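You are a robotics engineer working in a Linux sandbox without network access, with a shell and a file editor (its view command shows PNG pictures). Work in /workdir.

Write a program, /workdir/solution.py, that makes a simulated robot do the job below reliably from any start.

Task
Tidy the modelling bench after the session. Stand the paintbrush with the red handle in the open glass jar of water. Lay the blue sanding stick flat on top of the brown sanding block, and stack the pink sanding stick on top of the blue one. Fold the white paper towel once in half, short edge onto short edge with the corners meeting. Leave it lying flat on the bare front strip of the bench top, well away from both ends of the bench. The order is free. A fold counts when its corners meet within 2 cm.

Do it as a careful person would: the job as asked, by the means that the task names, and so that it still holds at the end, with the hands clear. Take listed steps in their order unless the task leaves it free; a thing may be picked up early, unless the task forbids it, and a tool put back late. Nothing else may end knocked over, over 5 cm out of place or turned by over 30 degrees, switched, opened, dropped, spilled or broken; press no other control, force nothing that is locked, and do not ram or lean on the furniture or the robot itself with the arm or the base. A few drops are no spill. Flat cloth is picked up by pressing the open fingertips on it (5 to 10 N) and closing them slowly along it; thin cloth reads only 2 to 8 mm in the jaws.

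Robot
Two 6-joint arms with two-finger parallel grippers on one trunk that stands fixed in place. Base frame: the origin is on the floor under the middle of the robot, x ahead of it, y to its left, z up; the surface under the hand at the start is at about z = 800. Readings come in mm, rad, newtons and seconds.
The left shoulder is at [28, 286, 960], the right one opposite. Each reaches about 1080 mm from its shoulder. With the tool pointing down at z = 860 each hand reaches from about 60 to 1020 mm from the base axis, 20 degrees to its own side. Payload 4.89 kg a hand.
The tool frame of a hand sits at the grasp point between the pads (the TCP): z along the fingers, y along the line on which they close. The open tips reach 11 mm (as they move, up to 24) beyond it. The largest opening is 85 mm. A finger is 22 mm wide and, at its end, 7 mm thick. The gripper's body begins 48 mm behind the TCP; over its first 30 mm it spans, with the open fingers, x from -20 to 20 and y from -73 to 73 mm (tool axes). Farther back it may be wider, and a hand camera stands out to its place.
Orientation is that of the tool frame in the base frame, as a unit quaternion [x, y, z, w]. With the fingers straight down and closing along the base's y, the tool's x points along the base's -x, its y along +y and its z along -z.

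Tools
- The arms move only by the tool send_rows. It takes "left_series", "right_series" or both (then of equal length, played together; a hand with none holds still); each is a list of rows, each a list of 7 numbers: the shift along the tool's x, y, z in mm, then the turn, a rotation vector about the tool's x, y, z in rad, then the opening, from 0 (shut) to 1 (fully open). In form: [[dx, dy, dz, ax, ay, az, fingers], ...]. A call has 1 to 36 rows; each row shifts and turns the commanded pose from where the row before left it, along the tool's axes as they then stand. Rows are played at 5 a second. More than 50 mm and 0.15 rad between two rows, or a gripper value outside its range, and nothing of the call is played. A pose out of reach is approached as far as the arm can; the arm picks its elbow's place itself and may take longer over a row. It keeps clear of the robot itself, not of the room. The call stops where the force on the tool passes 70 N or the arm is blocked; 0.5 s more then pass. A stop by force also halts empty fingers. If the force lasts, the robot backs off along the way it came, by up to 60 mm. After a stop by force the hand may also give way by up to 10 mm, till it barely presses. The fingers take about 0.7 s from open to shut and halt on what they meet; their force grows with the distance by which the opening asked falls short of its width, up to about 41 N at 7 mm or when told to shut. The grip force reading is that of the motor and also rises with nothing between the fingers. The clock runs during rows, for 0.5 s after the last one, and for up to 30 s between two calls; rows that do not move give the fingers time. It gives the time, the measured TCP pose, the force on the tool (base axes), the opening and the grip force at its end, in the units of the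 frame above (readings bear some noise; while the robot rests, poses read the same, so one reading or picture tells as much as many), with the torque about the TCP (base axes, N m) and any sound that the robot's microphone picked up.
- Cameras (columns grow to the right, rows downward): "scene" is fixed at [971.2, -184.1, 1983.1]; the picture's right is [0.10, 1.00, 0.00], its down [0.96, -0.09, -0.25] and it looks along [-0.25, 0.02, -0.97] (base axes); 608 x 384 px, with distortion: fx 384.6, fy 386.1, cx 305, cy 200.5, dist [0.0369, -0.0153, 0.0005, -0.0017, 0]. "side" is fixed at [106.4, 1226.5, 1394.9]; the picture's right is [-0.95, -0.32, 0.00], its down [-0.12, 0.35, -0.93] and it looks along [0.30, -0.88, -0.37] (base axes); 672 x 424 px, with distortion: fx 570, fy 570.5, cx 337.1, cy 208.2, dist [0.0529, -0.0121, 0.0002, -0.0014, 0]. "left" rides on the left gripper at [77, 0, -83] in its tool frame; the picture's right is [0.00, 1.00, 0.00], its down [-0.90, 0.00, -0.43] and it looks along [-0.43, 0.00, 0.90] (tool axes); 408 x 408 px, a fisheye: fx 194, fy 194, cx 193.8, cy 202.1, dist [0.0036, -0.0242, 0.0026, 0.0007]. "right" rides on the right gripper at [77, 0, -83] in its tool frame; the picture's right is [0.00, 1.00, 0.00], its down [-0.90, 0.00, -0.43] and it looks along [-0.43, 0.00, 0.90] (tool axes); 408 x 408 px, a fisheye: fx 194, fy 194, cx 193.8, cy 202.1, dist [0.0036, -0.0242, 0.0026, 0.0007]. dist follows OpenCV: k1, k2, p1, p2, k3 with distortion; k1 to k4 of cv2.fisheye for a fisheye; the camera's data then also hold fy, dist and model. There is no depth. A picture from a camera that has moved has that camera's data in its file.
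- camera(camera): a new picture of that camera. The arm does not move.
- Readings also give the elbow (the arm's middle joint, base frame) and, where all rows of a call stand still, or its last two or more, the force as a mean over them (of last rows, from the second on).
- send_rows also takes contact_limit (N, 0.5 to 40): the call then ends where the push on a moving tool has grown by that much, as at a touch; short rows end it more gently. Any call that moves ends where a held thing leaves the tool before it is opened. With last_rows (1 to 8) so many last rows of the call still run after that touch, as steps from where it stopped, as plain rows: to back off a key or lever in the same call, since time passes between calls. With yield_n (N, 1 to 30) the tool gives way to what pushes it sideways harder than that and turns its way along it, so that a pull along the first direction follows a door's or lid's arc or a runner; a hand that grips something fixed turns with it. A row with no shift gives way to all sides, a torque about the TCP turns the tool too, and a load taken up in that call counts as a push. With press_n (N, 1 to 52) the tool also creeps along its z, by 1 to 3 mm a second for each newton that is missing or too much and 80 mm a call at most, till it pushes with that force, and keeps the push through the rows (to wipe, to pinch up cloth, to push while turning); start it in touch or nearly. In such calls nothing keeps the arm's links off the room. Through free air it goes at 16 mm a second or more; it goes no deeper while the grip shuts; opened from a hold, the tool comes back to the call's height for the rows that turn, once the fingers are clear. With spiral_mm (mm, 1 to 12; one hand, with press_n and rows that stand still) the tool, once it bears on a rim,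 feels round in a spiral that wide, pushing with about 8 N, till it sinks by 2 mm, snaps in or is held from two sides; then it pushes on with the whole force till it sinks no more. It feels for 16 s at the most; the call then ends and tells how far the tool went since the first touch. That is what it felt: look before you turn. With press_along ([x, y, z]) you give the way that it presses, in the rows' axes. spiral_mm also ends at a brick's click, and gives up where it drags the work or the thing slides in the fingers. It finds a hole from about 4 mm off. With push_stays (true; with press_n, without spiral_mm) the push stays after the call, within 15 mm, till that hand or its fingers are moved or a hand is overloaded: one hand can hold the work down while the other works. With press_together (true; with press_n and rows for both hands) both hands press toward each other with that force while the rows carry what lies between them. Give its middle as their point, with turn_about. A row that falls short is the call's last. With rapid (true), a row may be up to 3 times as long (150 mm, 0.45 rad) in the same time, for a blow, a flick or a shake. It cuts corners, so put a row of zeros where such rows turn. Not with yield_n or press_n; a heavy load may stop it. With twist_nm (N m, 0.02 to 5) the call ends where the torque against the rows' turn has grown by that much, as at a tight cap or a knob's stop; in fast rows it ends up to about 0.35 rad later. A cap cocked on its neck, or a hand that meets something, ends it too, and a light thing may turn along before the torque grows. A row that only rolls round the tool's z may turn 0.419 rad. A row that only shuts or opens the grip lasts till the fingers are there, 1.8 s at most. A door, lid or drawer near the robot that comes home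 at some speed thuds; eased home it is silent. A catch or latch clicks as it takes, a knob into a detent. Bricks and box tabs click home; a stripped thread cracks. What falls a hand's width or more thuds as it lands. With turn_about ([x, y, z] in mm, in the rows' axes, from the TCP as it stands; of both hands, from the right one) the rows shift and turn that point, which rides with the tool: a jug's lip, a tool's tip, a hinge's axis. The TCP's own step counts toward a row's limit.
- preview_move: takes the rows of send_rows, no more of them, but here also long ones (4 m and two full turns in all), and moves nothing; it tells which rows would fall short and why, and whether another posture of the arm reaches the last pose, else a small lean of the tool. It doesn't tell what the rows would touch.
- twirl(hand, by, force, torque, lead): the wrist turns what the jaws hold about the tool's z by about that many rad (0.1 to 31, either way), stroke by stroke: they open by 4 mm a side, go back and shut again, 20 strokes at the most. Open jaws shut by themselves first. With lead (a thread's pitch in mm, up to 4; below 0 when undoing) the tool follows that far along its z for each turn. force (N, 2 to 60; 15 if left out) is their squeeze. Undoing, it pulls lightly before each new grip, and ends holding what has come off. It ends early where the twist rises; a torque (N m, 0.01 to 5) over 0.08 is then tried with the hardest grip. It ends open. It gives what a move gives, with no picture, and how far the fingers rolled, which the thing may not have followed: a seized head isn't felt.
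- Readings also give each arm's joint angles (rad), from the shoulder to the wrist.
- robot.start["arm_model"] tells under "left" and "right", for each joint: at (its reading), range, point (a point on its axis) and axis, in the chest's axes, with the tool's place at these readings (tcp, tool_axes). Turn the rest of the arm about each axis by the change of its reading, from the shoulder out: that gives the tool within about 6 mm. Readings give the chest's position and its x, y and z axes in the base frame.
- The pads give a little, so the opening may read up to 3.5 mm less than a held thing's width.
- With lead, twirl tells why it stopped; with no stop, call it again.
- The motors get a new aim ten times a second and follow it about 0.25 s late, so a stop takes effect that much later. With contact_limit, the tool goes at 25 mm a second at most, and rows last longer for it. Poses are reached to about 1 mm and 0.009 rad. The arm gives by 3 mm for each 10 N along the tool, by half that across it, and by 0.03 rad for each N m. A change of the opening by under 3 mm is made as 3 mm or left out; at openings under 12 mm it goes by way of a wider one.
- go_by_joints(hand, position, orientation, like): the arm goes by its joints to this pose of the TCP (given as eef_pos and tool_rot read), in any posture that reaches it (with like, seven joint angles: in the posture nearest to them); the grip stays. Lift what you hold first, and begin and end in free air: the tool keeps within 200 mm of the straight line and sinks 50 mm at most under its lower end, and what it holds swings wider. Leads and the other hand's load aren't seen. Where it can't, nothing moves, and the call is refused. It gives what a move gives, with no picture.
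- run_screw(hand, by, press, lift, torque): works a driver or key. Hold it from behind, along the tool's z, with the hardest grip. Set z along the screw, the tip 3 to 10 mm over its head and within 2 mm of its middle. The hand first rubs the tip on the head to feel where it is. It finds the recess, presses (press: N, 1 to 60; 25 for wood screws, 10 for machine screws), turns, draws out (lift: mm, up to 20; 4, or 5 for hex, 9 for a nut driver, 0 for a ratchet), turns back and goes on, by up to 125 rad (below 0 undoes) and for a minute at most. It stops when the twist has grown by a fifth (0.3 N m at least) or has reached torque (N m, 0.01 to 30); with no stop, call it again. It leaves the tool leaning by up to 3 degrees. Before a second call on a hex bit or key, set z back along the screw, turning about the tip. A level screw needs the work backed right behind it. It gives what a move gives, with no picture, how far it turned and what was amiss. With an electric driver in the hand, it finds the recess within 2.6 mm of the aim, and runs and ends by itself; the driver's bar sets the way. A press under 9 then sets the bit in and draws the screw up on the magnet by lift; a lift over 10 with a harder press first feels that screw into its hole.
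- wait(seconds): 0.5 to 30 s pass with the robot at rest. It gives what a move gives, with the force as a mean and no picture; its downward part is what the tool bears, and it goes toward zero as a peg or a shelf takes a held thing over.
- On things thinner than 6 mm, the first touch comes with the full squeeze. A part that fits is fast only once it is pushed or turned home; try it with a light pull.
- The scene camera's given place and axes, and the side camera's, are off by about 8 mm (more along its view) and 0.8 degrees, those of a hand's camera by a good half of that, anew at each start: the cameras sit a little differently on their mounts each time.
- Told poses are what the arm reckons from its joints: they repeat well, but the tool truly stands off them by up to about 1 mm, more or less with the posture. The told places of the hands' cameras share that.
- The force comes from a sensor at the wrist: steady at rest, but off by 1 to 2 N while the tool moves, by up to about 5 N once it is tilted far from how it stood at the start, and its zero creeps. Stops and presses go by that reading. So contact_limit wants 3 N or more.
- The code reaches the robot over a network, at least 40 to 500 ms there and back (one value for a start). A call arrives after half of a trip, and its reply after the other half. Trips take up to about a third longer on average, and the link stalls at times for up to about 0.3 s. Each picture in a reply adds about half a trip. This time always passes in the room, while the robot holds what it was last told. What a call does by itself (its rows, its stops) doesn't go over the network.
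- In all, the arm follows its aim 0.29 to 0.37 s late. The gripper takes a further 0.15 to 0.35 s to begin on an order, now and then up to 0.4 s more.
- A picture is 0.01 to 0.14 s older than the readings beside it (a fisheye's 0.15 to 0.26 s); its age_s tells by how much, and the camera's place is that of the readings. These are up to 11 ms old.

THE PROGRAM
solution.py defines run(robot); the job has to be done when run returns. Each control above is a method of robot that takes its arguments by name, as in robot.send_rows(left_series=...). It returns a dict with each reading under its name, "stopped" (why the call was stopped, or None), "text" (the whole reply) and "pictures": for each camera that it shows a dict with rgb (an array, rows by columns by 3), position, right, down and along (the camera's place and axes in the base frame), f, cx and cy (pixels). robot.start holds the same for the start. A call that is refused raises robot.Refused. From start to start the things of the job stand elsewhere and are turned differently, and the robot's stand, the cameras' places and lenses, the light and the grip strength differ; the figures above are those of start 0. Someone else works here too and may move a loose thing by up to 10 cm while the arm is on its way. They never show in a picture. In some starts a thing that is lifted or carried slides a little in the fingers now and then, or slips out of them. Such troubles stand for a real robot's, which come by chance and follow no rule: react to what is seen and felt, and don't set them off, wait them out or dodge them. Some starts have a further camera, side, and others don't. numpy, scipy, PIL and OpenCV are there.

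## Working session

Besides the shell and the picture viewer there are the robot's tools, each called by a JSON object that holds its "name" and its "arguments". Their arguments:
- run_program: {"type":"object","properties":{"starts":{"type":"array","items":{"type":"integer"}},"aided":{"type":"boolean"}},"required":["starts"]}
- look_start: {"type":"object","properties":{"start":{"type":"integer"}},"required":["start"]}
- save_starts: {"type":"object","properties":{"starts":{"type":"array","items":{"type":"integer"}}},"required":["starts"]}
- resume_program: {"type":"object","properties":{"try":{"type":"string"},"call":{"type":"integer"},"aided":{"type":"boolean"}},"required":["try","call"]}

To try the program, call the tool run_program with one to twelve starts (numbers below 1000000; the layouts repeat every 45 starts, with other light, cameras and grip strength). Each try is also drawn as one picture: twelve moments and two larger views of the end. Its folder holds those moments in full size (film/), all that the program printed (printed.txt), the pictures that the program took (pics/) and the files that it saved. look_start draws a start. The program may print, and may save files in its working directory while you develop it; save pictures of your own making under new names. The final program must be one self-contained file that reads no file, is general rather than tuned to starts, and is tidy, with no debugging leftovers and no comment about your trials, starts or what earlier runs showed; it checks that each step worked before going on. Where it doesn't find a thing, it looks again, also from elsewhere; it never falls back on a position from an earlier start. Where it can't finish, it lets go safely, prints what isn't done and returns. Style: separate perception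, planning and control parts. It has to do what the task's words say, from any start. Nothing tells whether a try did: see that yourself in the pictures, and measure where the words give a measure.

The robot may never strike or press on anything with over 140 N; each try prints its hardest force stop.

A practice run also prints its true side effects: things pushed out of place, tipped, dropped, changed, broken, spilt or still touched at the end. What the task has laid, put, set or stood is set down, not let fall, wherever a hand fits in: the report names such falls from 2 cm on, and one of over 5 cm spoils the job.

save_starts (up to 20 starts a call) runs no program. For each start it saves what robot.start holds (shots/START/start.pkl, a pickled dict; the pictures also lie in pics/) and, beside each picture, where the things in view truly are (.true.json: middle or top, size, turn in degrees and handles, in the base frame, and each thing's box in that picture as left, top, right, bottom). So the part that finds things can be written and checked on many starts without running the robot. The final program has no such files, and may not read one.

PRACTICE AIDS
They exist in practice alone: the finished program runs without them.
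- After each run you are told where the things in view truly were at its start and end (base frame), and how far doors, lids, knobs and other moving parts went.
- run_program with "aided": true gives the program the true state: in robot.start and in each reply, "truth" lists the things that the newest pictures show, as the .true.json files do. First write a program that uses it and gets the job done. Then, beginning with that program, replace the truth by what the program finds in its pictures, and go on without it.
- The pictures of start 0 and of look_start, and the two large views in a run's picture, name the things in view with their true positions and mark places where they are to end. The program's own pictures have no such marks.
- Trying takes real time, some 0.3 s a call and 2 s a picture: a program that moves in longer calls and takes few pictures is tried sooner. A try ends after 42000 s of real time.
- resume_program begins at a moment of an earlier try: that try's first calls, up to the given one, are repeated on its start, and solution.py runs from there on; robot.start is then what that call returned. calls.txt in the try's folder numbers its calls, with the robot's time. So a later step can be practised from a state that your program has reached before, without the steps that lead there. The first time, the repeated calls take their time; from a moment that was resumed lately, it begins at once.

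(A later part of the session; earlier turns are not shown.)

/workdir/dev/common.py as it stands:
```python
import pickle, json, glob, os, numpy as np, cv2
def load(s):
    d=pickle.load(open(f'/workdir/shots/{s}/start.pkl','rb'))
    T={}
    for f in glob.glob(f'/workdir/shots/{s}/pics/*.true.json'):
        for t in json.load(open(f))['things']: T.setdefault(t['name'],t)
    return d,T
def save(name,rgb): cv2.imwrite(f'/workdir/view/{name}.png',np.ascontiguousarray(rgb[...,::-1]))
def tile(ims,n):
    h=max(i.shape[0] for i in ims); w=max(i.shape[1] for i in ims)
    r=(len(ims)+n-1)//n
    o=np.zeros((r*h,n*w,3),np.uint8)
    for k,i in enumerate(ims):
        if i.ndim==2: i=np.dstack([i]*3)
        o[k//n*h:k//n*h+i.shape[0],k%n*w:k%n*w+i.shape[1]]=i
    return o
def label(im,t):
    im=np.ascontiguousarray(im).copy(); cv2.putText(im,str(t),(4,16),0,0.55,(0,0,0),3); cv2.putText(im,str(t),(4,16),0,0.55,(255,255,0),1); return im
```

```bash
cd /workdir; ls; wc -l src/* dev/*
```

```text
dev
pics
runs
shots
solution.py
src
start0
view
  116 src/a_common.py
  145 src/c_kin.py
  239 src/c_plan.py
   89 src/d_control.py
  154 src/e_job.py
   18 dev/common.py
   34 dev/e1.py
   58 dev/e2.py
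   54 dev/e3.py
   39 dev/fake.py
   32 dev/geo.py
   18 dev/logger.py
   18 dev/sheet.py
   14 dev/t_kin.py
   18 dev/truth_eyes.py
   45 dev/x_core.py
 1091 total
```

```bash
cd /workdir; cat src/a_common.py src/c_kin.py
```

```text
"""Tidies the modelling bench: stacks the sanding sticks, folds the towel, stands the brush in the jar.

Lengths are in mm, angles in rad. A "frame" is a 4 x 4 pose in the robot's base frame.
Parts: 1 dimensions and geometry, 2 perception, 3 planning, 4 control, 5 the job.
"""
import itertools

import cv2
import numpy as np
from scipy import ndimage, optimize
from scipy.spatial.transform import Rotation

# ======================================================================================
# 1. Dimensions and geometry
# ======================================================================================

HANDS = ("left", "right")
UP = np.array([0.0, 0.0, 1.0])
BENCH_Z = 800.0

# Length, width and height. A thing's frame lies in the middle of its underside, x along it.
MAT = (331.0, 484.0, 2.0)
BLOCK = (110.0, 62.0, 30.0)
STICK = (140.0, 19.0, 8.0)
TOWEL = (278.0, 155.0, 1.0)
JAR_RADIUS, JAR_HEIGHT, JAR_FLOOR = 30.0, 74.0, 4.0
# The brush's frame lies in the tip of the bristles; its handle runs along -x.
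BRUSH_LENGTH, BRUSH_RADIUS = 187.0, 4.0

# The bench's frame lies in the middle of its bare front strip and is found from the cutting mat.
MAT_ON_BENCH = (327.0, 51.0, 0.0)
STRIP_HALF = (130.0, 600.0)
KEEP_OUT = [  # boxes in the bench's frame: lowest corner, highest corner
    ((245, -1000, 0), (700, -465, 360)),    # spray booth
    ((440, -190, 435), (700, 60, 540)),     # panel lamp
    ((270, 490, 370), (470, 700, 600)),     # desk lamp
    ((-180, -900, 0), (60, -760, 110)),     # vice
    ((505, -470, 0), (700, 900, 130)),      # bottles and paint rack
    ((385, 395, 0), (470, 480, 175)),       # water bottle
    ((245, 600, 0), (400, 760, 100)),       # paint shaker
]
STAND = [((-90, -550, 700), (190, 550, 800)), ((-95, -40, 800), (-15, 40, 2000))]  # base frame

FULL_OPENING = 85.0
FINGER_HALF_WIDTH = 11.0


def frame(position=(0, 0, 0), rotation=None):
    result = np.eye(4)
    result[:3, 3] = position
    if rotation is not None:
        result[:3, :3] = rotation
    return result


def turn(rotation_vector):
    return Rotation.from_rotvec(rotation_vector).as_matrix()


def level_frame(x, y, z, yaw=0.0):
    return frame((x, y, z), turn(UP * yaw))


def shifted(pose, shift):
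    return frame(pose[:3, 3] + shift, pose[:3, :3])


def raised(pose, height):
    return shifted(pose, UP * height)


def apply(pose, points):
    return np.asarray(points, float) @ pose[:3, :3].T + pose[:3, 3]


def inverse(pose):
    return frame(-pose[:3, :3].T @ pose[:3, 3], pose[:3, :3].T)


def yaw_of(pose):
    return np.arctan2(pose[1, 0], pose[0, 0])


def wrap(angle, period=2 * np.pi):
    return (angle + period / 2) % period - period / 2


def unit(vector):
    return vector / (np.linalg.norm(vector, axis=-1, keepdims=True) + 1e-12)


def apart(a, b):
    """The level distance between two frames."""
    return float(np.linalg.norm(a[:2, 3] - b[:2, 3]))


def tool_axes(yaw, lean=0.0):
    """Fingers down with the camera towards yaw; lean swings the fingertips the same way."""
    return turn(UP * yaw) @ turn((0, -lean, 0)) @ np.diag([1.0, -1.0, -1.0])


def tip_reach(opening):
    """How far the fingertips stand beyond the TCP: they swing forward as the jaws shut."""
    link = 57.15
    return 24.0 - link + np.sqrt(link ** 2 - (opening / 2 - 5.0) ** 2)


def tool_at(tip, axes, opening=0.0):
    """The tool's frame that puts the point between the fingertips at tip."""
    return frame(np.asarray(tip, float) - axes[:, 2] * tip_reach(opening), axes)


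class Trouble(Exception):
    """A step did not work; the job looks again and tries anew."""


# ======================================================================================
# 3. Planning
# ======================================================================================

class Arm:
    """Kinematics of one arm in its elbow-up posture, for stacks of tool frames."""

    def __init__(self, hand, model, chest):
        point = np.array(model["point"]) + chest
        across = np.array(model["axis"][1])
        in_plane = point - np.outer(point @ across, across)
        self.side = 1.0 if hand == "left" else -1.0
        self.base = point[0]
        self.upper = np.linalg.norm(in_plane[3] - in_plane[1])
        self.fore = np.linalg.norm(in_plane[4] - in_plane[3])
        self.offset = abs((point[5] - point[0]) @ across)
        self.wrist = np.linalg.norm(np.cross(point[5] - point[6], model["axis"][6]))
        self.tool = abs((np.array(model["tcp"]) + chest - point[5]) @ model["axis"][6])
        self.limits = np.array(model["range"])[[0, 1, 3, 4, 5, 6]]
        self.limits[2] = 0.12, 2.84  # neither stretched out nor folded up

    def solve(self, poses):
        """Joint angles, their least distance from a limit, and the places of the joints."""
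        x, z = poses[:, :3, 0], poses[:, :3, 2]
        wrist3 = poses[:, :3, 3] - self.tool * z
        out = wrist3 - self.base
        radius = np.hypot(out[:, 0], out[:, 1])
        heading = np.arctan2(out[:, 1], out[:, 0]) + self.side * np.arcsin(np.minimum(self.offset / radius, 1))
        ahead = np.stack([np.cos(heading), np.sin(heading), 0 * heading], 1)
        across = np.cross(UP, ahead)
        link = unit(np.cross(z, across))
        wrist2 = wrist3 - self.wrist * link
        far, high = np.sum((wrist2 - self.base) * ahead, 1), wrist2[:, 2] - self.base[2]
        bend = (far ** 2 + high ** 2 - self.upper ** 2 - self.fore ** 2) / (2 * self.upper * self.fore)
        elbow = np.arccos(np.clip(bend, -1, 1))
        shoulder = np.arctan2(far, high) - np.arctan2(self.fore * np.sin(elbow), self.upper + self.fore * np.cos(elbow))
        pitch = np.arctan2(-link[:, 2], np.sum(link * ahead, 1))
        roll = np.arcsin(np.clip(np.sum(z * across, 1), -1, 1))
        spin = np.arctan2(np.sum(np.cross(link, x) * z, 1), -np.sum(link * x, 1))
        joints = np.stack([-self.side * heading, shoulder, elbow, shoulder + elbow - pitch,
                           np.pi / 2 + self.side * roll, self.side * spin], 1)
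        slack = np.minimum(joints - self.limits[:, 0], self.limits[:, 1] - joints).min(1)
        slack = np.minimum.reduce([slack, 1.0 - np.abs(roll), (radius - 1.4 * self.offset) / self.offset])
        elbow_at = self.base + self.upper * (ahead * np.sin(shoulder)[:, None] + UP * np.cos(shoulder)[:, None])
        outward = self.side * self.offset * across
        return joints, slack, (outward, elbow_at, wrist2, wrist3)

    def tool_frame(self, joints):
        """The tool's frame at these joint angles."""
        turned, shoulder, elbow, wrist, roll, spin = joints
        ahead = turn(-UP * self.side * turned)[:, 0]
        across = np.cross(UP, ahead)
        link = turn(across * (shoulder + elbow - wrist)) @ ahead
        z = turn(link * self.side * (roll - np.pi / 2)) @ np.cross(across, link)
        x = turn(-z * self.side * spin) @ -link
        wrist1 = self.base + turn(across * shoulder) @ UP * self.upper + turn(across * (shoulder + elbow)) @ UP * self.fore
        tcp = wrist1 - self.side * self.offset * across + self.wrist * link + self.tool * z
        return frame(tcp, np.column_stack([x, np.cross(z, x), z]))

    def spheres(self, poses, opening):
        """Spheres (pose, sphere, xyz and radius) that cover hand and wrist, the forearm, and the rest."""
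        outward, elbow, wrist2, wrist3 = self.solve(poses)[2]

        def chain(start, end, radii):
            centres = start[:, None] + (end - start)[:, None] * np.linspace(0, 1, len(radii))[:, None]
            return np.dstack([centres, np.broadcast_to(radii, centres.shape[:2])])

        base = np.broadcast_to(self.base, elbow.shape)
        hand = [placed_spheres(poses, hand_spheres(opening)), chain(wrist3, wrist2, (55, 55))]
        forearm = [chain(wrist2 + outward / 2, wrist2 + outward, (46, 60)),
                   chain(wrist2 + outward, elbow, (46, 46, 46, 46, 50, 68))]
        rest = [chain(base - UP * 140, base, (72, 64, 66)), chain(base - outward, elbow - outward, (72, 55, 52, 52, 55, 72))]
        return [np.concatenate(part, 1) for part in (hand, forearm, rest)]

    def swing(self, start, goal, step):
        """Tool frames, one a row, from start to goal with all joints turning evenly."""
        first, last = self.solve(np.array([start, goal]))[0]
        track = [self.tool_frame(first + (last - first) * share) for share in np.linspace(0, 1, 13)]
        rows = 12 * max(rows_needed(a, b, step) for a, b in zip(track, track[1:]))
        return np.array([self.tool_frame(first + (last - first) * share) for share in eased(rows)])


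def hand_spheres(opening):
    """Spheres (x, y, z, radius) in the tool's frame that cover fingers, body and camera."""
    half, tip = opening / 2, tip_reach(opening)
    knuckle = 48 + opening / 8
    spheres = [(0, 0, -70, 32), (0, 0, -100, 42), (0, 0, -140, 42), (0, 0, -190, 46), (0, 0, -275, 45),
               (85, 0, -92, 27), (55, 0, -112, 18)]
    for side in (-1, 1):
        spheres += [(x, side * (half + 4), tip - depth, 7) for x in (-6, 6) for depth in (7, 20)]
        spheres += [(0, side * (half + 8), tip - 36, 15), (0, side * (half + 20), tip - 52, 18),
                    (0, side * (half + 20 + knuckle) / 2, -48, 19), (0, side * knuckle, -68, 19)]
    return np.array(spheres, float)


def placed_spheres(poses, spheres):
    centres = np.einsum("nij,kj->nki", poses[:, :3, :3], spheres[:, :3]) + poses[:, None, :3, 3]
    return np.dstack([centres, np.broadcast_to(spheres[:, 3], centres.shape[:2])])


def sphere_gap(these, those):
    """For each pose, the least gap between two sets of spheres."""
    between = np.linalg.norm(these[:, :, None, :3] - those[:, None, :, :3], axis=-1)
    return (between - these[:, :, None, 3] - those[:, None, :, 3]).min((1, 2))


def box_distance(points, box):
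    low, high = np.array(box, float)
    return np.linalg.norm(np.maximum(np.maximum(low - points, points - high), 0), axis=-1)


def split_axes(axes):
    """Tool axes as a yaw with the fingers down, followed by a swing about a level axis."""
    pivot = np.cross(-UP, axes[:, 2])
    swing = unit(pivot) * np.arctan2(np.linalg.norm(pivot), -axes[2, 2])
    upright = turn(-swing) @ axes
    return yaw_of(upright), upright.T @ swing


def rows_needed(start, goal, step):
    angle = Rotation.from_matrix(start[:3, :3].T @ goal[:3, :3]).magnitude()
    return max(np.linalg.norm(goal[:3, 3] - start[:3, 3]) / step, angle / 0.135)


def eased(rows):
    """Shares of a way, one a row, that speed up and slow down and never go faster than 1 / rows."""
    for count in itertools.count(1):
        speed = np.minimum(np.minimum(np.arange(count), np.arange(count)[::-1]) + 1, 3.0)
        if speed.sum() / speed.max() >= rows and count >= min(2 * rows, 5):
            return np.cumsum(speed) / speed.sum()


def glide(start, goal, step=45.0, winding=0):
    """Tool frames, one a row, along a straight line; winding adds whole turns about the vertical."""
    (yaw0, swing0), (yaw1, swing1) = split_axes(start[:3, :3]), split_axes(goal[:3, :3])
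    yaw = wrap(yaw1 - yaw0) + 2 * np.pi * winding

    def pose(share):
        return frame(start[:3, 3] + (goal[:3, 3] - start[:3, 3]) * share,
                     tool_axes(yaw0 + yaw * share) @ turn(swing0 + (swing1 - swing0) * share))

    rows = 8 * max(rows_needed(pose(k / 8), pose((k + 1) / 8), step) for k in range(8))
    return np.array([pose(share) for share in eased(rows)])
```

```bash
cd /workdir; cat src/c_plan.py src/d_control.py
```

```text
def other_hand(hand):
    return HANDS[1 - HANDS.index(hand)]


def backed_off(pose, distance):
    return shifted(pose, -pose[:3, 2] * distance)


def footprint(size, spacing=10.0):
    """Points that cover the underside of a thing."""
    xs, ys = (np.linspace(-side / 2, side / 2, int(side / spacing) + 2) for side in size[:2])
    return np.array([(x, y, 0.0) for x in xs for y in ys])


class Handling:
    """How a long, thin thing is taken from the bench. A grasp is the tool's frame in the thing's frame."""

    def __init__(self, width, opening, squeeze, ends, floor, choices):
        self.width, self.opening, self.squeeze, self.floor = width, opening, squeeze, floor
        self.spine = np.array([(x, 0, floor + 4) for x in np.linspace(*ends, 9)])
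        self.costs = np.array([choice[0] for choice in choices])
        # The jaws may come down askew; shutting, they line the thing up.
        self.approaches = np.array([self.grasp(x, yaw + skew, lean) for _, x, yaw, skew, lean in choices])
        self.grasps = np.array([self.grasp(x, yaw, lean) for _, x, yaw, _, lean in choices])

    def grasp(self, x, yaw, lean):
        """The fingertips' lowest corners stay just above what the thing lies on."""
        height = self.floor + 0.5 + FINGER_HALF_WIDTH * abs(np.sin(lean))
        return tool_at((x, 0, height), tool_axes(yaw, lean), self.width)

    def load(self, grasp):
        """Spheres in the tool's frame that cover the held thing."""
        return np.c_[apply(inverse(grasp), self.spine), np.full(len(self.spine), 10.0)]


# Leaning the tool along a stick lengthens the arm's reach.
STICK_HANDLING = Handling(STICK[1], 44.0, 11.0, (-STICK[0] / 2, STICK[0] / 2), 0.0, [
    (abs(lean) * (4 if lean > 0 else 6) + abs(x) / 20, x, yaw, 0, lean)
    for yaw in (0, np.pi) for lean in (0, 0.15, 0.3, 0.45, -0.15, -0.3) for x in (0, 15, -15, 30, -30)])
# The brush is held behind its middle, the camera towards the bristles.
BRUSH_HANDLING = Handling(6.0, 30.0, 0.0, (-BRUSH_LENGTH, 0), -BRUSH_RADIUS, [
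    (abs(lean - 0.3) * 3 + min(abs(x + 118) / 12, 2) + abs(skew) * 6, x, 0, skew, lean)
    for lean in (0.3, 0.15, 0, 0.5, -0.3) for x in (-118, -108, -132, -85, -60) for skew in (0, 0.2, -0.2)])
RELAY_COST = 2.5
# The brush on its way into the jar: its tip's offset from the jar's axis, its tip's height, and its slant.
DIP_STAGES = [(0, JAR_HEIGHT + 35, 0.33), (0, JAR_HEIGHT - 5, 0.33), (14, 22, 0.36), (15, JAR_FLOOR + 4, 0.40)]


def places_on_block(block):
    """(cost, frame) for a stick on the middle of the block, best along it."""
    top = raised(block, BLOCK[2])
    return [(abs(np.sin(yaw)) * 2, top @ level_frame(0, 0, 0, yaw)) for yaw in np.arange(24) * np.pi / 12]


def places_on_stick(stick):
    return [(0.0, raised(stick, STICK[2]) @ level_frame(0, 0, 0, yaw)) for yaw in (0, np.pi)]


def brush_in_jar(jar, heading, stage):
    offset, height, slant = stage
    around = turn(UP * heading)
    return frame(jar[:3, 3] + around @ (offset, 0, height), around @ turn((0, np.pi / 2 - slant, 0)))


class Planner:
    """Chooses grasps, places and routes that the arms can reach and that keep clear of the room."""

    def __init__(self, start):
        chest = np.array(start["chest position"])
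        self.arms = {hand: Arm(hand, start["arm_model"][hand], chest) for hand in HANDS}
        self.bench = None
        self.jar = None
        self.brush_in_jar = False

    def home(self, hand):
        """Where a hand waits, clear of the other arm's work."""
        side = self.arms[hand].side
        return frame((400, side * 520, BENCH_Z + 270), tool_axes(np.pi + side * 0.3))

    # ---- room to move

    def clearance(self, hand, poses, opening, load=None, other=None):
        """For each pose, how far arm and load stay from everything; far below zero if it is out of reach."""
        poses = np.asarray(poses)
        arm = self.arms[hand]
        result = np.full(len(poses), -1000.0)
        reached = arm.solve(poses)[1] > 0.02
        if not reached.any():
            return result
        wrist, forearm, rest = arm.spheres(poses[reached], opening)
        bulky = wrist[:, wrist[0, :, 3] > 12]
        if load is not None:
            wrist = np.concatenate([wrist, placed_spheres(poses[reached], load)], 1)
        moving = np.concatenate([wrist, forearm], 1)
        gaps = [(self.room_distance(moving[..., :3]) - moving[..., 3]).min(1),
                (bulky[..., 2] - bulky[..., 3]).min(1) - BENCH_Z + 10, sphere_gap(wrist, rest)]
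        if other is not None:
            their_arm = np.concatenate(self.arms[other_hand(hand)].spheres(other[None], FULL_OPENING), 1)
            gaps.append(sphere_gap(moving[:, moving[0, :, 3] > 9], their_arm[:, their_arm[0, :, 3] > 12]) - 10)
        result[reached] = np.minimum.reduce(gaps)
        return result

    def room_distance(self, points):
        distances = [box_distance(points, box) for box in STAND]
        if self.bench is not None:
            on_bench = apply(inverse(self.bench), points)
            distances += [box_distance(on_bench, box) for box in KEEP_OUT]
        if self.jar is not None:
            off = points - self.jar[:3, 3]
            beside = np.linalg.norm(off[..., :2], axis=-1)
            # The jar's place is known better than the furniture's, so it needs less margin.
            distances.append(np.hypot(np.maximum(beside - JAR_RADIUS, 0), np.maximum(off[..., 2] - JAR_HEIGHT, 0)) + 6)
            if self.brush_in_jar:
                distances.append(np.hypot(np.maximum(beside - 90, 0), np.maximum(off[..., 2] - BRUSH_LENGTH, 0)))
        return np.minimum.reduce(distances)

    def penalty(self, hand, poses, opening):
        """For each pose, a cost of working there: nothing where there is room, endless where there is none."""
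        poses = np.asarray(poses)
        flat = poses.reshape(-1, 4, 4)
        gap = self.clearance(hand, flat, opening, other=self.home(other_hand(hand)))
        joints, slack, _ = self.arms[hand].solve(flat)
        cost = np.maximum(0, 30 - gap) / 10 + np.maximum(0, 0.2 - slack) * 6 + np.maximum(0, 0.65 - joints[:, 2]) * 5
        return np.where((gap < 10) | (slack < 0.05) | (joints[:, 2] < 0.38), np.inf, cost).reshape(poses.shape[:-2])

    def visit_penalty(self, hand, poses, opening):
        """The penalty for coming down to each pose from above."""
        above = np.array(poses)
        above[..., 2, 3] += 75
        return np.maximum(self.penalty(hand, poses, opening), self.penalty(hand, above, opening))

    def route(self, hand, start, goal, opening, step, load=None, other=None, floor=95.0):
        """Tool frames from start to goal: up to a safe height, across, and down."""
        low_points = [(0, 0, tip_reach(opening))] + ([] if load is None else list(load[:, :3]))

        def height_of(pose):
            return apply(pose, low_points)[:, 2].min() - BENCH_Z

        def at_height(pose, height):
            return raised(pose, max(0.0, height - height_of(pose)))

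        ends = self.clearance(hand, [start, goal], opening, load, other)
        needed = min(12.0, ends[ends > -999].min(initial=15) - 3)
        detours = [None] + [frame((x, y, 0), tool_axes(np.pi)) for x, y in ((480, -250), (480, 0), (480, 250))]
        for detour, height, straight in itertools.product(detours, (floor, 150, 220), (True, False)):
            stops = [at_height(pose, height) for pose in (start, detour, goal) if pose is not None]
            across = [self.straight(hand, a, b, step) if straight else self.arms[hand].swing(a, b, step)
                      for a, b in zip(stops, stops[1:])]
            if any(leg is None or min(map(height_of, leg)) < floor - 20 for leg in across):
                continue
            up = [glide(start, stops[0], step)] if stops[0][2, 3] > start[2, 3] else []
            down = [glide(stops[-1], goal, step)] if stops[-1][2, 3] > goal[2, 3] else []
            track = np.concatenate(up + across + down)
            if self.clearance(hand, track, opening, load, other).min() >= needed:
                return track
        raise Trouble(f"no free way for the {hand} hand")

    def straight(self, hand, start, goal, step):
        """A straight move that turns the hand the way round which its last joint allows."""
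        for winding in (0, 1, -1):
            track = glide(start, goal, step, winding)
            spin = self.arms[hand].solve(np.concatenate([start[None], track]))[0][:, 5]
            if np.abs(np.diff(spin)).max() < 1.0:
                return track
        return None

    def viewpoint(self, hand, point, height=220.0, yaw=np.pi):
        """A pose from which the hand's camera looks down on point, its fingers out of the way."""
        outward = unit((point - self.arms[hand].base) * (1, 1, 0))
        costs, poses = [], []
        for swing, lean, out in itertools.product(np.arange(-6, 6) * np.pi / 6, (0, 0.25, 0.5), (0, -60, 60, -120, -200)):
            camera_side = turn(UP * (yaw + swing))[:, 0]
            tip = np.r_[point[:2], BENCH_Z + height] + outward * out - camera_side * 25
            poses.append(tool_at(tip, tool_axes(yaw + swing, np.sign(camera_side @ outward) * lean)))
            costs.append(abs(swing) * 0.5 + lean * 2 + abs(out) / 60)
        costs = costs + self.penalty(hand, poses, FULL_OPENING)
        if not np.isfinite(costs.min()):
            raise Trouble(f"no place for the {hand} hand to look from")
        return poses[costs.argmin()]

    # ---- errands: taking a thing from where it lies to where it belongs

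    def errand(self, handling, thing, finish, relays):
        """(hand, approach, grasp, relay): the best grasp of thing from which the errand can be finished.

        finish(hand, grasps) gives the cost of finishing with each grasp. Where it is better to lay the
        thing down first, on one of the (cost, frame) relays, and to take it anew, relay is that frame.
        """
        def by_hand(cost):
            return np.array([cost(hand) for hand in HANDS])

        def taking(place):
            return by_hand(lambda hand: self.visit_penalty(hand, place @ handling.approaches, handling.opening)) + handling.costs

        take, onward = taking(thing), by_hand(lambda hand: finish(hand, handling.grasps))
        best, chosen = take + onward, None
        for cost, relay in sorted(relays, key=lambda option: option[0]):
            if take.min() + RELAY_COST + cost + (onward + handling.costs).min() >= best.min():
                break
            lay = by_hand(lambda hand: self.visit_penalty(hand, relay @ handling.grasps, handling.opening))
            total = take + lay + RELAY_COST + cost + (taking(relay) + onward).min()
            if total.min() < best.min():
                best, chosen = total, relay
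        if not np.isfinite(best.min()):
            raise Trouble("no hand can take it there")
        hand, index = np.unravel_index(best.argmin(), best.shape)
        return HANDS[hand], handling.approaches[index], handling.grasps[index], chosen

    def relays(self, handling, side, in_the_way):
        """(cost, frame) of free places on the front strip, on this side (1: left), to lay a thing down."""
        places = []
        middle = frame(-handling.spine.mean(0) * (1, 0, 0) - UP * handling.floor)
        for x, y, yaw in itertools.product((0, 50, -50), (170, 230, 290, 360), np.arange(8) * np.pi / 4):
            place = self.bench @ level_frame(x, 50 + side * y, 0, yaw) @ middle
            spine = apply(place, handling.spine)
            free = all(np.linalg.norm(spine[:, None, :2] - points[:, :2], axis=-1).min() > 45 for points in in_the_way)
            if free and np.abs(apply(inverse(self.bench), spine)[:, 0]).max() < STRIP_HALF[0] - 8:
                places.append((abs(x) / 200 + (y - 170) / 200, place))
        return places

    def stick_place(self, hand, grasps, places):
        """For each grasp, the least cost of laying a stick on one of the (cost, frame) places, and that frame."""
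        frames = np.array([place for _, place in places])
        costs = self.visit_penalty(hand, frames[None] @ np.asarray(grasps)[:, None], STICK_HANDLING.opening)
        costs = costs + [cost for cost, _ in places]
        return costs.min(1), frames[costs.argmin(1)]

    def dip_heading(self, hand, grasps):
        """For each grasp, the least cost of standing the brush in the jar, and the side to do it from."""
        towards_base = self.arms[hand].base - self.jar[:3, 3]
        swings = np.arange(-8, 8) * np.pi / 8
        headings = np.arctan2(towards_base[1], towards_base[0]) + swings
        distinct, index = np.unique(grasps, axis=0, return_inverse=True)
        stages = np.array([[brush_in_jar(self.jar, heading, DIP_STAGES[k]) for k in (0, -1)] for heading in headings])
        costs = self.penalty(hand, stages[None] @ distinct[:, None, None], BRUSH_HANDLING.opening).max(2)
        costs = costs + np.abs(swings) * 0.3 + 3.0 * (hand == "left")
        return costs.min(1)[index], headings[costs.argmin(1)][index]


# ======================================================================================
# 4. Control
# ======================================================================================

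class Hands:
    """Moves the arms along tracks of tool frames and works the grippers."""

    def __init__(self, robot, planner):
        self.robot, self.planner = robot, planner
        self.state = robot.start
        self.asked = {hand: min(self.width(hand), FULL_OPENING) for hand in HANDS}

    def pose(self, hand):
        return tool_pose(self.state, hand)

    def width(self, hand):
        return self.state[hand + "_grip_width"]

    def play(self, tracks, openings=None, **options):
        """Plays a track for each given hand, together, while the openings change evenly. Tells why it stopped."""
        count = max(len(track) for track in tracks.values())
        grips = {hand: np.linspace(self.asked[hand], (openings or {}).get(hand, self.asked[hand]), count + 1)[1:]
                 for hand in tracks}
        for first in range(0, count, 36):
            rows = {hand + "_series": [] for hand in tracks}
            for hand, track in tracks.items():
                before = self.pose(hand)
                for index in range(first, min(first + 36, count)):
                    after = track[min(index, len(track) - 1)]
                    self.asked[hand] = grips[hand][index]
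                    rows[hand + "_series"].append(row_between(before, after, self.asked[hand]))
                    before = after
            try:
                self.state = self.robot.send_rows(**rows, **options)
            except self.robot.Refused as refusal:
                raise Trouble(f"a move was refused: {refusal}") from refusal
            if self.state["stopped"]:
                return self.state["stopped"]
        return None

    def follow(self, tracks, openings=None):
        """Plays tracks through free air and makes sure that the hands have arrived."""
        stopped = self.play(tracks, openings)
        if stopped:
            raise Trouble(stopped)
        for hand, track in tracks.items():
            if np.linalg.norm(self.pose(hand)[:3, 3] - track[-1][:3, 3]) > 8:
                raise Trouble(f"the {hand} hand fell short")

    def line(self, goals, step=25.0, opening=None):
        """Straight moves of one hand or both."""
        self.follow({hand: glide(self.pose(hand), goal, step) for hand, goal in goals.items()},
                    None if opening is None else dict.fromkeys(goals, opening))

    def travel(self, goals, opening=None, load=None, floor=95.0):
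        """Takes hands to far poses over the things on the bench; load is what a single hand carries."""
        tracks = {}
        for hand, goal in goals.items():
            other = goals.get(other_hand(hand), self.pose(other_hand(hand)))
            widest = self.width(hand) if opening is None else max(opening, self.width(hand))
            tracks[hand] = self.planner.route(hand, self.pose(hand), goal, widest, 45.0 if load is None else 35.0,
                                              load, other, floor)
        self.follow(tracks, None if opening is None else dict.fromkeys(goals, opening))

    def make_room(self, hand):
        """Sends the other hand home."""
        other = other_hand(hand)
        if apart(self.pose(other), self.planner.home(other)) > 30:
            self.travel({other: self.planner.home(other)})

    def grip(self, hands, opening, rows=1):
        self.follow({hand: [self.pose(hand)] * rows for hand in hands}, dict.fromkeys(hands, opening))

    def feel_down(self, hand, depth, force=3.5):
        """Lowers the hand slowly until it touches something; tells whether it did."""
        start = self.pose(hand)
        track = [raised(start, -down) for down in np.linspace(0, depth, int(depth / 2.5) + 2)[1:]]
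        stopped = self.play({hand: track}, contact_limit=force)
        if stopped and "force" not in stopped:
            raise Trouble(stopped)
        return bool(stopped)


def row_between(before, after, opening):
    step = inverse(before) @ after
    return [*map(float, step[:3, 3]), *map(float, Rotation.from_matrix(step[:3, :3]).as_rotvec()),
            float(np.clip(opening / FULL_OPENING, 0, 1))]
```

```bash
cd /workdir; cat src/e_job.py dev/truth_eyes.py dev/logger.py dev/fake.py
```

```text
# ======================================================================================
# 5. The job
# ======================================================================================

class Job:
    def __init__(self, robot):
        self.planner = Planner(robot.start)
        self.hands = Hands(robot, self.planner)
        self.eyes = Eyes(robot, self.planner)
        self.seen = {}

    def survey(self):
        planner, hands, eyes = self.planner, self.hands, self.eyes
        planner.bench = eyes.bench()
        for swing, height, back in ((0, 230, 0), (1.9, 160, 30), (-1.9, 160, 30)):
            goals = {}
            for hand, y in (("left", 235), ("right", -125)):
                spot = apply(planner.bench, (190 - back, y, height))
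                side = planner.arms[hand].side
                goals[hand] = tool_at(spot, tool_axes(np.pi - side * (0.2 + swing)))
            hands.travel(goals, FULL_OPENING)
            eyes.look(*HANDS)
        eyes.look("scene")
        hands.travel({hand: planner.viewpoint(hand, apply(planner.bench, (0, y, 0)), 250)
                      for hand, y in (("left", 380), ("right", -330))})
        eyes.look("left", "right", "scene")
        for name in ("blue", "pink", "block", "jar", "brush", "towel"):
            self.seen[name] = eyes.find(name)
        planner.jar = self.seen["jar"]

    def pick(self, hand, name, handling, grasp):
        hands, eyes = self.hands, self.eyes
        opening, width, squeeze = handling.opening, handling.width, handling.squeeze
        hands.make_room(hand)
        hands.travel({hand: raised(self.seen[name] @ grasp, 75)}, opening + 10, floor=75)
        for height in (75, 20):
            if height < 75:
                hands.line({hand: raised(self.seen[name] @ grasp, height)}, opening=opening)
            eyes.look(hand)
            before, self.seen[name] = self.seen[name], eyes.find(name)
            if apart(before @ grasp, self.seen[name] @ grasp) > 12 or abs(wrap(yaw_of(before) - yaw_of(self.seen[name]))) > 0.2:
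                raise Trouble(f"the {name} has moved")
        goal = self.seen[name] @ grasp
        hands.line({hand: raised(goal, 5)}, step=12)
        hands.feel_down(hand, 13)
        advance = (tip_reach(width) - tip_reach(opening)) * -goal[2, 2]
        z = (hands.pose(hand)[2, 3] + 0.5 - advance * 0 + advance - goal[2, 3]).round(1)
        hands.line({hand: raised(hands.pose(hand), advance + 0.3)})
        hands.follow({hand: [raised(hands.pose(hand), 0.02 * k) for k in range(8)]}, {hand: squeeze})
        hands.grip([hand], squeeze, 1)
        print("touch", z, "width", hands.width(hand))
        hands.line({hand: raised(hands.pose(hand), 30)}, step=12)
        eyes.look(hand)
        if hands.width(hand) < width - 4:
            raise Trouble("missed")
        return eyes.held(name, hand)

    def set_down(self, hand, name, place, grasp):
        hands, eyes = self.hands, self.eyes
        hands.line({hand: raised(place @ grasp, 4)}, step=10)
        touched = hands.feel_down(hand, 10)
        z = (hands.pose(hand)[2, 3] - (place @ grasp)[2, 3]).round(1)
        hands.grip([hand], 34)
        hands.line({hand: raised(hands.pose(hand), 70)}, opening=60)
        eyes.look(hand)
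        self.seen[name] = eyes.find(name)
        print("set down", touched, z, (inverse(place) @ self.seen[name])[:3, 3].round(1))

    def in_the_way(self, name):
        sizes = {"towel": TOWEL, "blue": STICK, "pink": STICK, "jar": (100, 100)}
        return [apply(self.seen[other], footprint(size)) for other, size in sizes.items() if other != name]

    def move_stick(self, name):
        hands, planner, eyes = self.hands, self.planner, self.eyes
        base = "block" if name == "blue" else "blue"
        places = lambda: (places_on_block if name == "blue" else places_on_stick)(self.seen[base])
        hand, approach, grasp, relay = planner.errand(
            STICK_HANDLING, self.seen[name], lambda hand, grasps: planner.stick_place(hand, grasps, places())[0],
            planner.relays(STICK_HANDLING, 1, self.in_the_way(name)))
        print(name, hand[0], "relay" if relay is not None else "direct", "%.2f %d" % (split_axes(grasp[:3, :3])[1][1], (grasp @ (0, 0, 24, 1))[0]))
        grasp = self.pick(hand, name, STICK_HANDLING, approach)
        load = STICK_HANDLING.load(grasp)
        if relay is None:
            place = planner.stick_place(hand, [grasp], places())[1][0]
            goal = place @ grasp
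            options = [shifted(goal, goal[:3, 1] * side - unit(goal[:3, 0] * (1, 1, 0)) * back + UP * 55) for back in (35, 0) for side in (38, -38)]
            hands.travel({hand: options[(planner.penalty(hand, options, 19) + (0, 0, 1, 1)).argmin()]}, load=load)
            eyes.look(hand)
            self.seen[base] = eyes.find(base)
            grasp = eyes.held(name, hand)
            place = planner.stick_place(hand, [grasp], places())[1][0]
            hands.line({hand: raised(place @ grasp, 20)}, step=20)
        else:
            place = relay
            hands.travel({hand: raised(place @ grasp, 20)}, load=load, floor=50)
        eyes.look(hand)
        self.set_down(hand, name, place, eyes.held(name, hand))
        return relay is None

    def stand_brush(self):
        hands, planner, eyes = self.hands, self.planner, self.eyes
        hands.make_room("right")
        hands.travel({"right": planner.viewpoint("right", self.seen["jar"][:3, 3], 150)}, FULL_OPENING)
        eyes.look("right")
        hand, approach, grasp, relay = planner.errand(
            BRUSH_HANDLING, self.seen["brush"], lambda hand, grasps: planner.dip_heading(hand, grasps)[0],
            planner.relays(BRUSH_HANDLING, -1, self.in_the_way("brush")))
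        print("brush", hand[0], "relay" if relay is not None else "direct", "%.2f %.2f %d" % (split_axes(approach[:3, :3])[0], split_axes(grasp[:3, :3])[1][1], (grasp @ (0, 0, 24, 1))[0]))
        grasp = self.pick(hand, "brush", BRUSH_HANDLING, approach)
        load = BRUSH_HANDLING.load(grasp)
        if relay is not None:
            hands.travel({hand: raised(relay @ grasp, 20)}, load=load, floor=50)
            self.set_down(hand, "brush", relay, grasp)
            return False
        heading = planner.dip_heading(hand, [grasp])[1][0]
        stage = lambda k: brush_in_jar(planner.jar, heading, DIP_STAGES[k]) @ grasp
        hands.travel({hand: stage(0)}, load=load)
        eyes.look(hand, "scene")
        planner.jar = eyes.find("jar")
        hands.line({hand: raised(stage(0), -22)})
        eyes.look(hand)
        hands.line({hand: stage(1)}, step=12)
        hands.line({hand: stage(2)}, step=12)
        eyes.look(hand)
        hands.line({hand: stage(3)}, step=8)
        print("dip", hands.feel_down(hand, 9, 3), (hands.pose(hand)[2, 3] - stage(3)[2, 3]).round(1))
        eyes.look(hand)
        hands.grip([hand], 20, 2)
        eyes.look(hand)
        hands.line({hand: backed_off(hands.pose(hand), 50)}, step=15)
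        hands.line({hand: raised(hands.pose(hand), 50)}, opening=70)
        eyes.look(hand, "scene")
        planner.brush_in_jar = True
        hands.travel({hand: planner.home(hand)})
        eyes.look(hand, "scene")
        return True


def run(robot):
    job = Job(robot)
    job.survey()
    for step in (lambda: job.move_stick("blue"), lambda: job.move_stick("pink"), job.stand_brush):
        for _ in range(5):
            try:
                if step():
                    break
            except Trouble as trouble:
                print("TROUBLE", trouble)
                for hand in HANDS:
                    job.eyes.look(hand)
                    job.hands.line({hand: raised(job.hands.pose(hand), max(0, 920 - job.hands.pose(hand)[2, 3]))})
                job.eyes.look("left", "right", "scene")
                for name in job.seen:
                    job.seen[name] = job.eyes.find(name)
NAMES={'blue':'medium sanding stick','pink':'fine sanding stick','block':'coarse sanding block','jar':'rinse jar','brush':'wide brush','towel':'paper towel'}
def tool_pose(state,hand): return frame(state[hand+'_eef_pos'],Rotation.from_quat(state[hand+'_tool_rot']).as_matrix())
def true_frame(name,t):
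    if name=='towel':
        c=np.array(t['own_corners']); e=c[1]-c[0]+c[2]-c[3]; m=c.mean(0)
        return level_frame(m[0],m[1],800,np.arctan2(e[1],e[0]))
    f=level_frame(*t['centre'],np.radians(t['yaw']))
    if name=='brush': return f@frame((BRUSH_LENGTH/2,0,0))
    return raised(f,-t['size'][2]/2)
class Eyes:
    def __init__(s,robot,planner):
        s.robot=robot; s.T={t['name']:t for t in robot.start['truth']}; s.state=robot.start
    def bench(s): return frame(s.T['bench front']['top'])
    def look(s,*cams):
        for c in cams:
            s.state=s.robot.camera(camera=c); s.T.update({t['name']:t for t in s.state['truth']})
    def find(s,name): return true_frame(name,s.T[NAMES[name]])
    def held(s,name,hand): return inverse(s.find(name))@tool_pose(s.state,hand)


import pickle as _pickle, time as _time
class _Logged:
    def __init__(s,robot):
        s._r=robot; s.start=robot.start; s.Refused=robot.Refused; s.log=[('start',{},s._strip(robot.start))]; s.t0=_time.time()
    def _strip(s,r):
        r=dict(r); r.pop('text',None); r['pictures']={c:{k:v for k,v in p.items() if k!='rgb'} for c,p in r.get('pictures',{}).items()}; return r
    def __getattr__(s,n):
        f=getattr(s._r,n)
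        def g(**kw):
            r=f(**kw); x=s._strip(r); x['real']=_time.time()-s.t0; s.log.append((n,kw,x)); return r
        return g
_run=run
def run(robot):
    r=_Logged(robot)
    try: _run(r)
    finally: _pickle.dump(r.log,open('log.pkl','wb')); print('real',round(_time.time()-r.t0),'cpu',round(_time.process_time()))
# kinematic stand-in for the robot, for checking plans offline with the true places
import sys,time,copy
from common import load
src=''.join(open(f).read() for f in ['../src/a_common.py','truth_eyes.py','../src/c_kin.py','../src/c_plan.py','../src/d_control.py','../src/e_job.py'])
exec(src)
class Fake:
    class Refused(Exception): pass
    def __init__(s,n):
        d,T=load(n); s.st=dict(d); s.T=copy.deepcopy(T); s.held={}; s.rows=0
        s.P={h:tool_pose(d,h) for h in HANDS}; s.start=s.reply()
    def reply(s,stopped=None):
        for h in HANDS:
            s.st[h+'_eef_pos']=s.P[h][:3,3].copy(); s.st[h+'_tool_rot']=Rotation.from_matrix(s.P[h][:3,:3]).as_quat()
        for h,(n,G) in s.held.items():
            F=s.P[h]@G; s.T[n]['centre']=F[:3,3].tolist(); s.T[n]['yaw']=np.degrees(yaw_of(F))
        s.st['truth']=copy.deepcopy(list(s.T.values())); s.st['stopped']=stopped; return dict(s.st)
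    def camera(s,camera): return s.reply()
    def send_rows(s,**kw):
        if 'contact_limit' in kw:
            h=[h for h in HANDS if h+'_series' in kw][0]; s.P[h]=raised(s.P[h],-4); return s.reply('force')
        s.rows+=max(len(kw.get(h+'_series',[])) for h in HANDS)+3
        for h in HANDS:
            for r in kw.get(h+'_series',[]):
                assert np.linalg.norm(r[:3])<=50 and np.linalg.norm(r[3:6])<=.15,r
                s.P[h]=s.P[h]@frame(r[:3],turn(r[3:6])); w=r[6]*85
                if w<19 and h not in s.held:
                    for n in NAMES.values():
                        t=s.T[n]
                        if 'size' in t and np.linalg.norm(t['centre']-s.P[h][:3,3])<55 and t['size'][2]<10: s.held[h]=(n,inverse(s.P[h])@level_frame(*t['centre'],np.radians(t['yaw'])))
                if w>19.5 and h in s.held: s.reply(); del s.held[h]
                s.st[h+'_grip_width']=max(w,s.T[s.held[h][0]]['size'][1]) if h in s.held else w
        return s.reply()
import io,contextlib
for n in map(int,sys.argv[1:]):
    f=Fake(n); t=time.time(); o=io.StringIO()
    with contextlib.redirect_stdout(o):
        try: run(f)
        except Trouble as e: print('TROUBLE fatal',e)
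    print(n,'%.1fs sim %ds'%(time.time()-t,f.rows/5),' | '.join(l for l in o.getvalue().splitlines() if l.split()[0] in('blue','pink','brush','TROUBLE')).replace('array','').replace('np.float64','')[:330])
```

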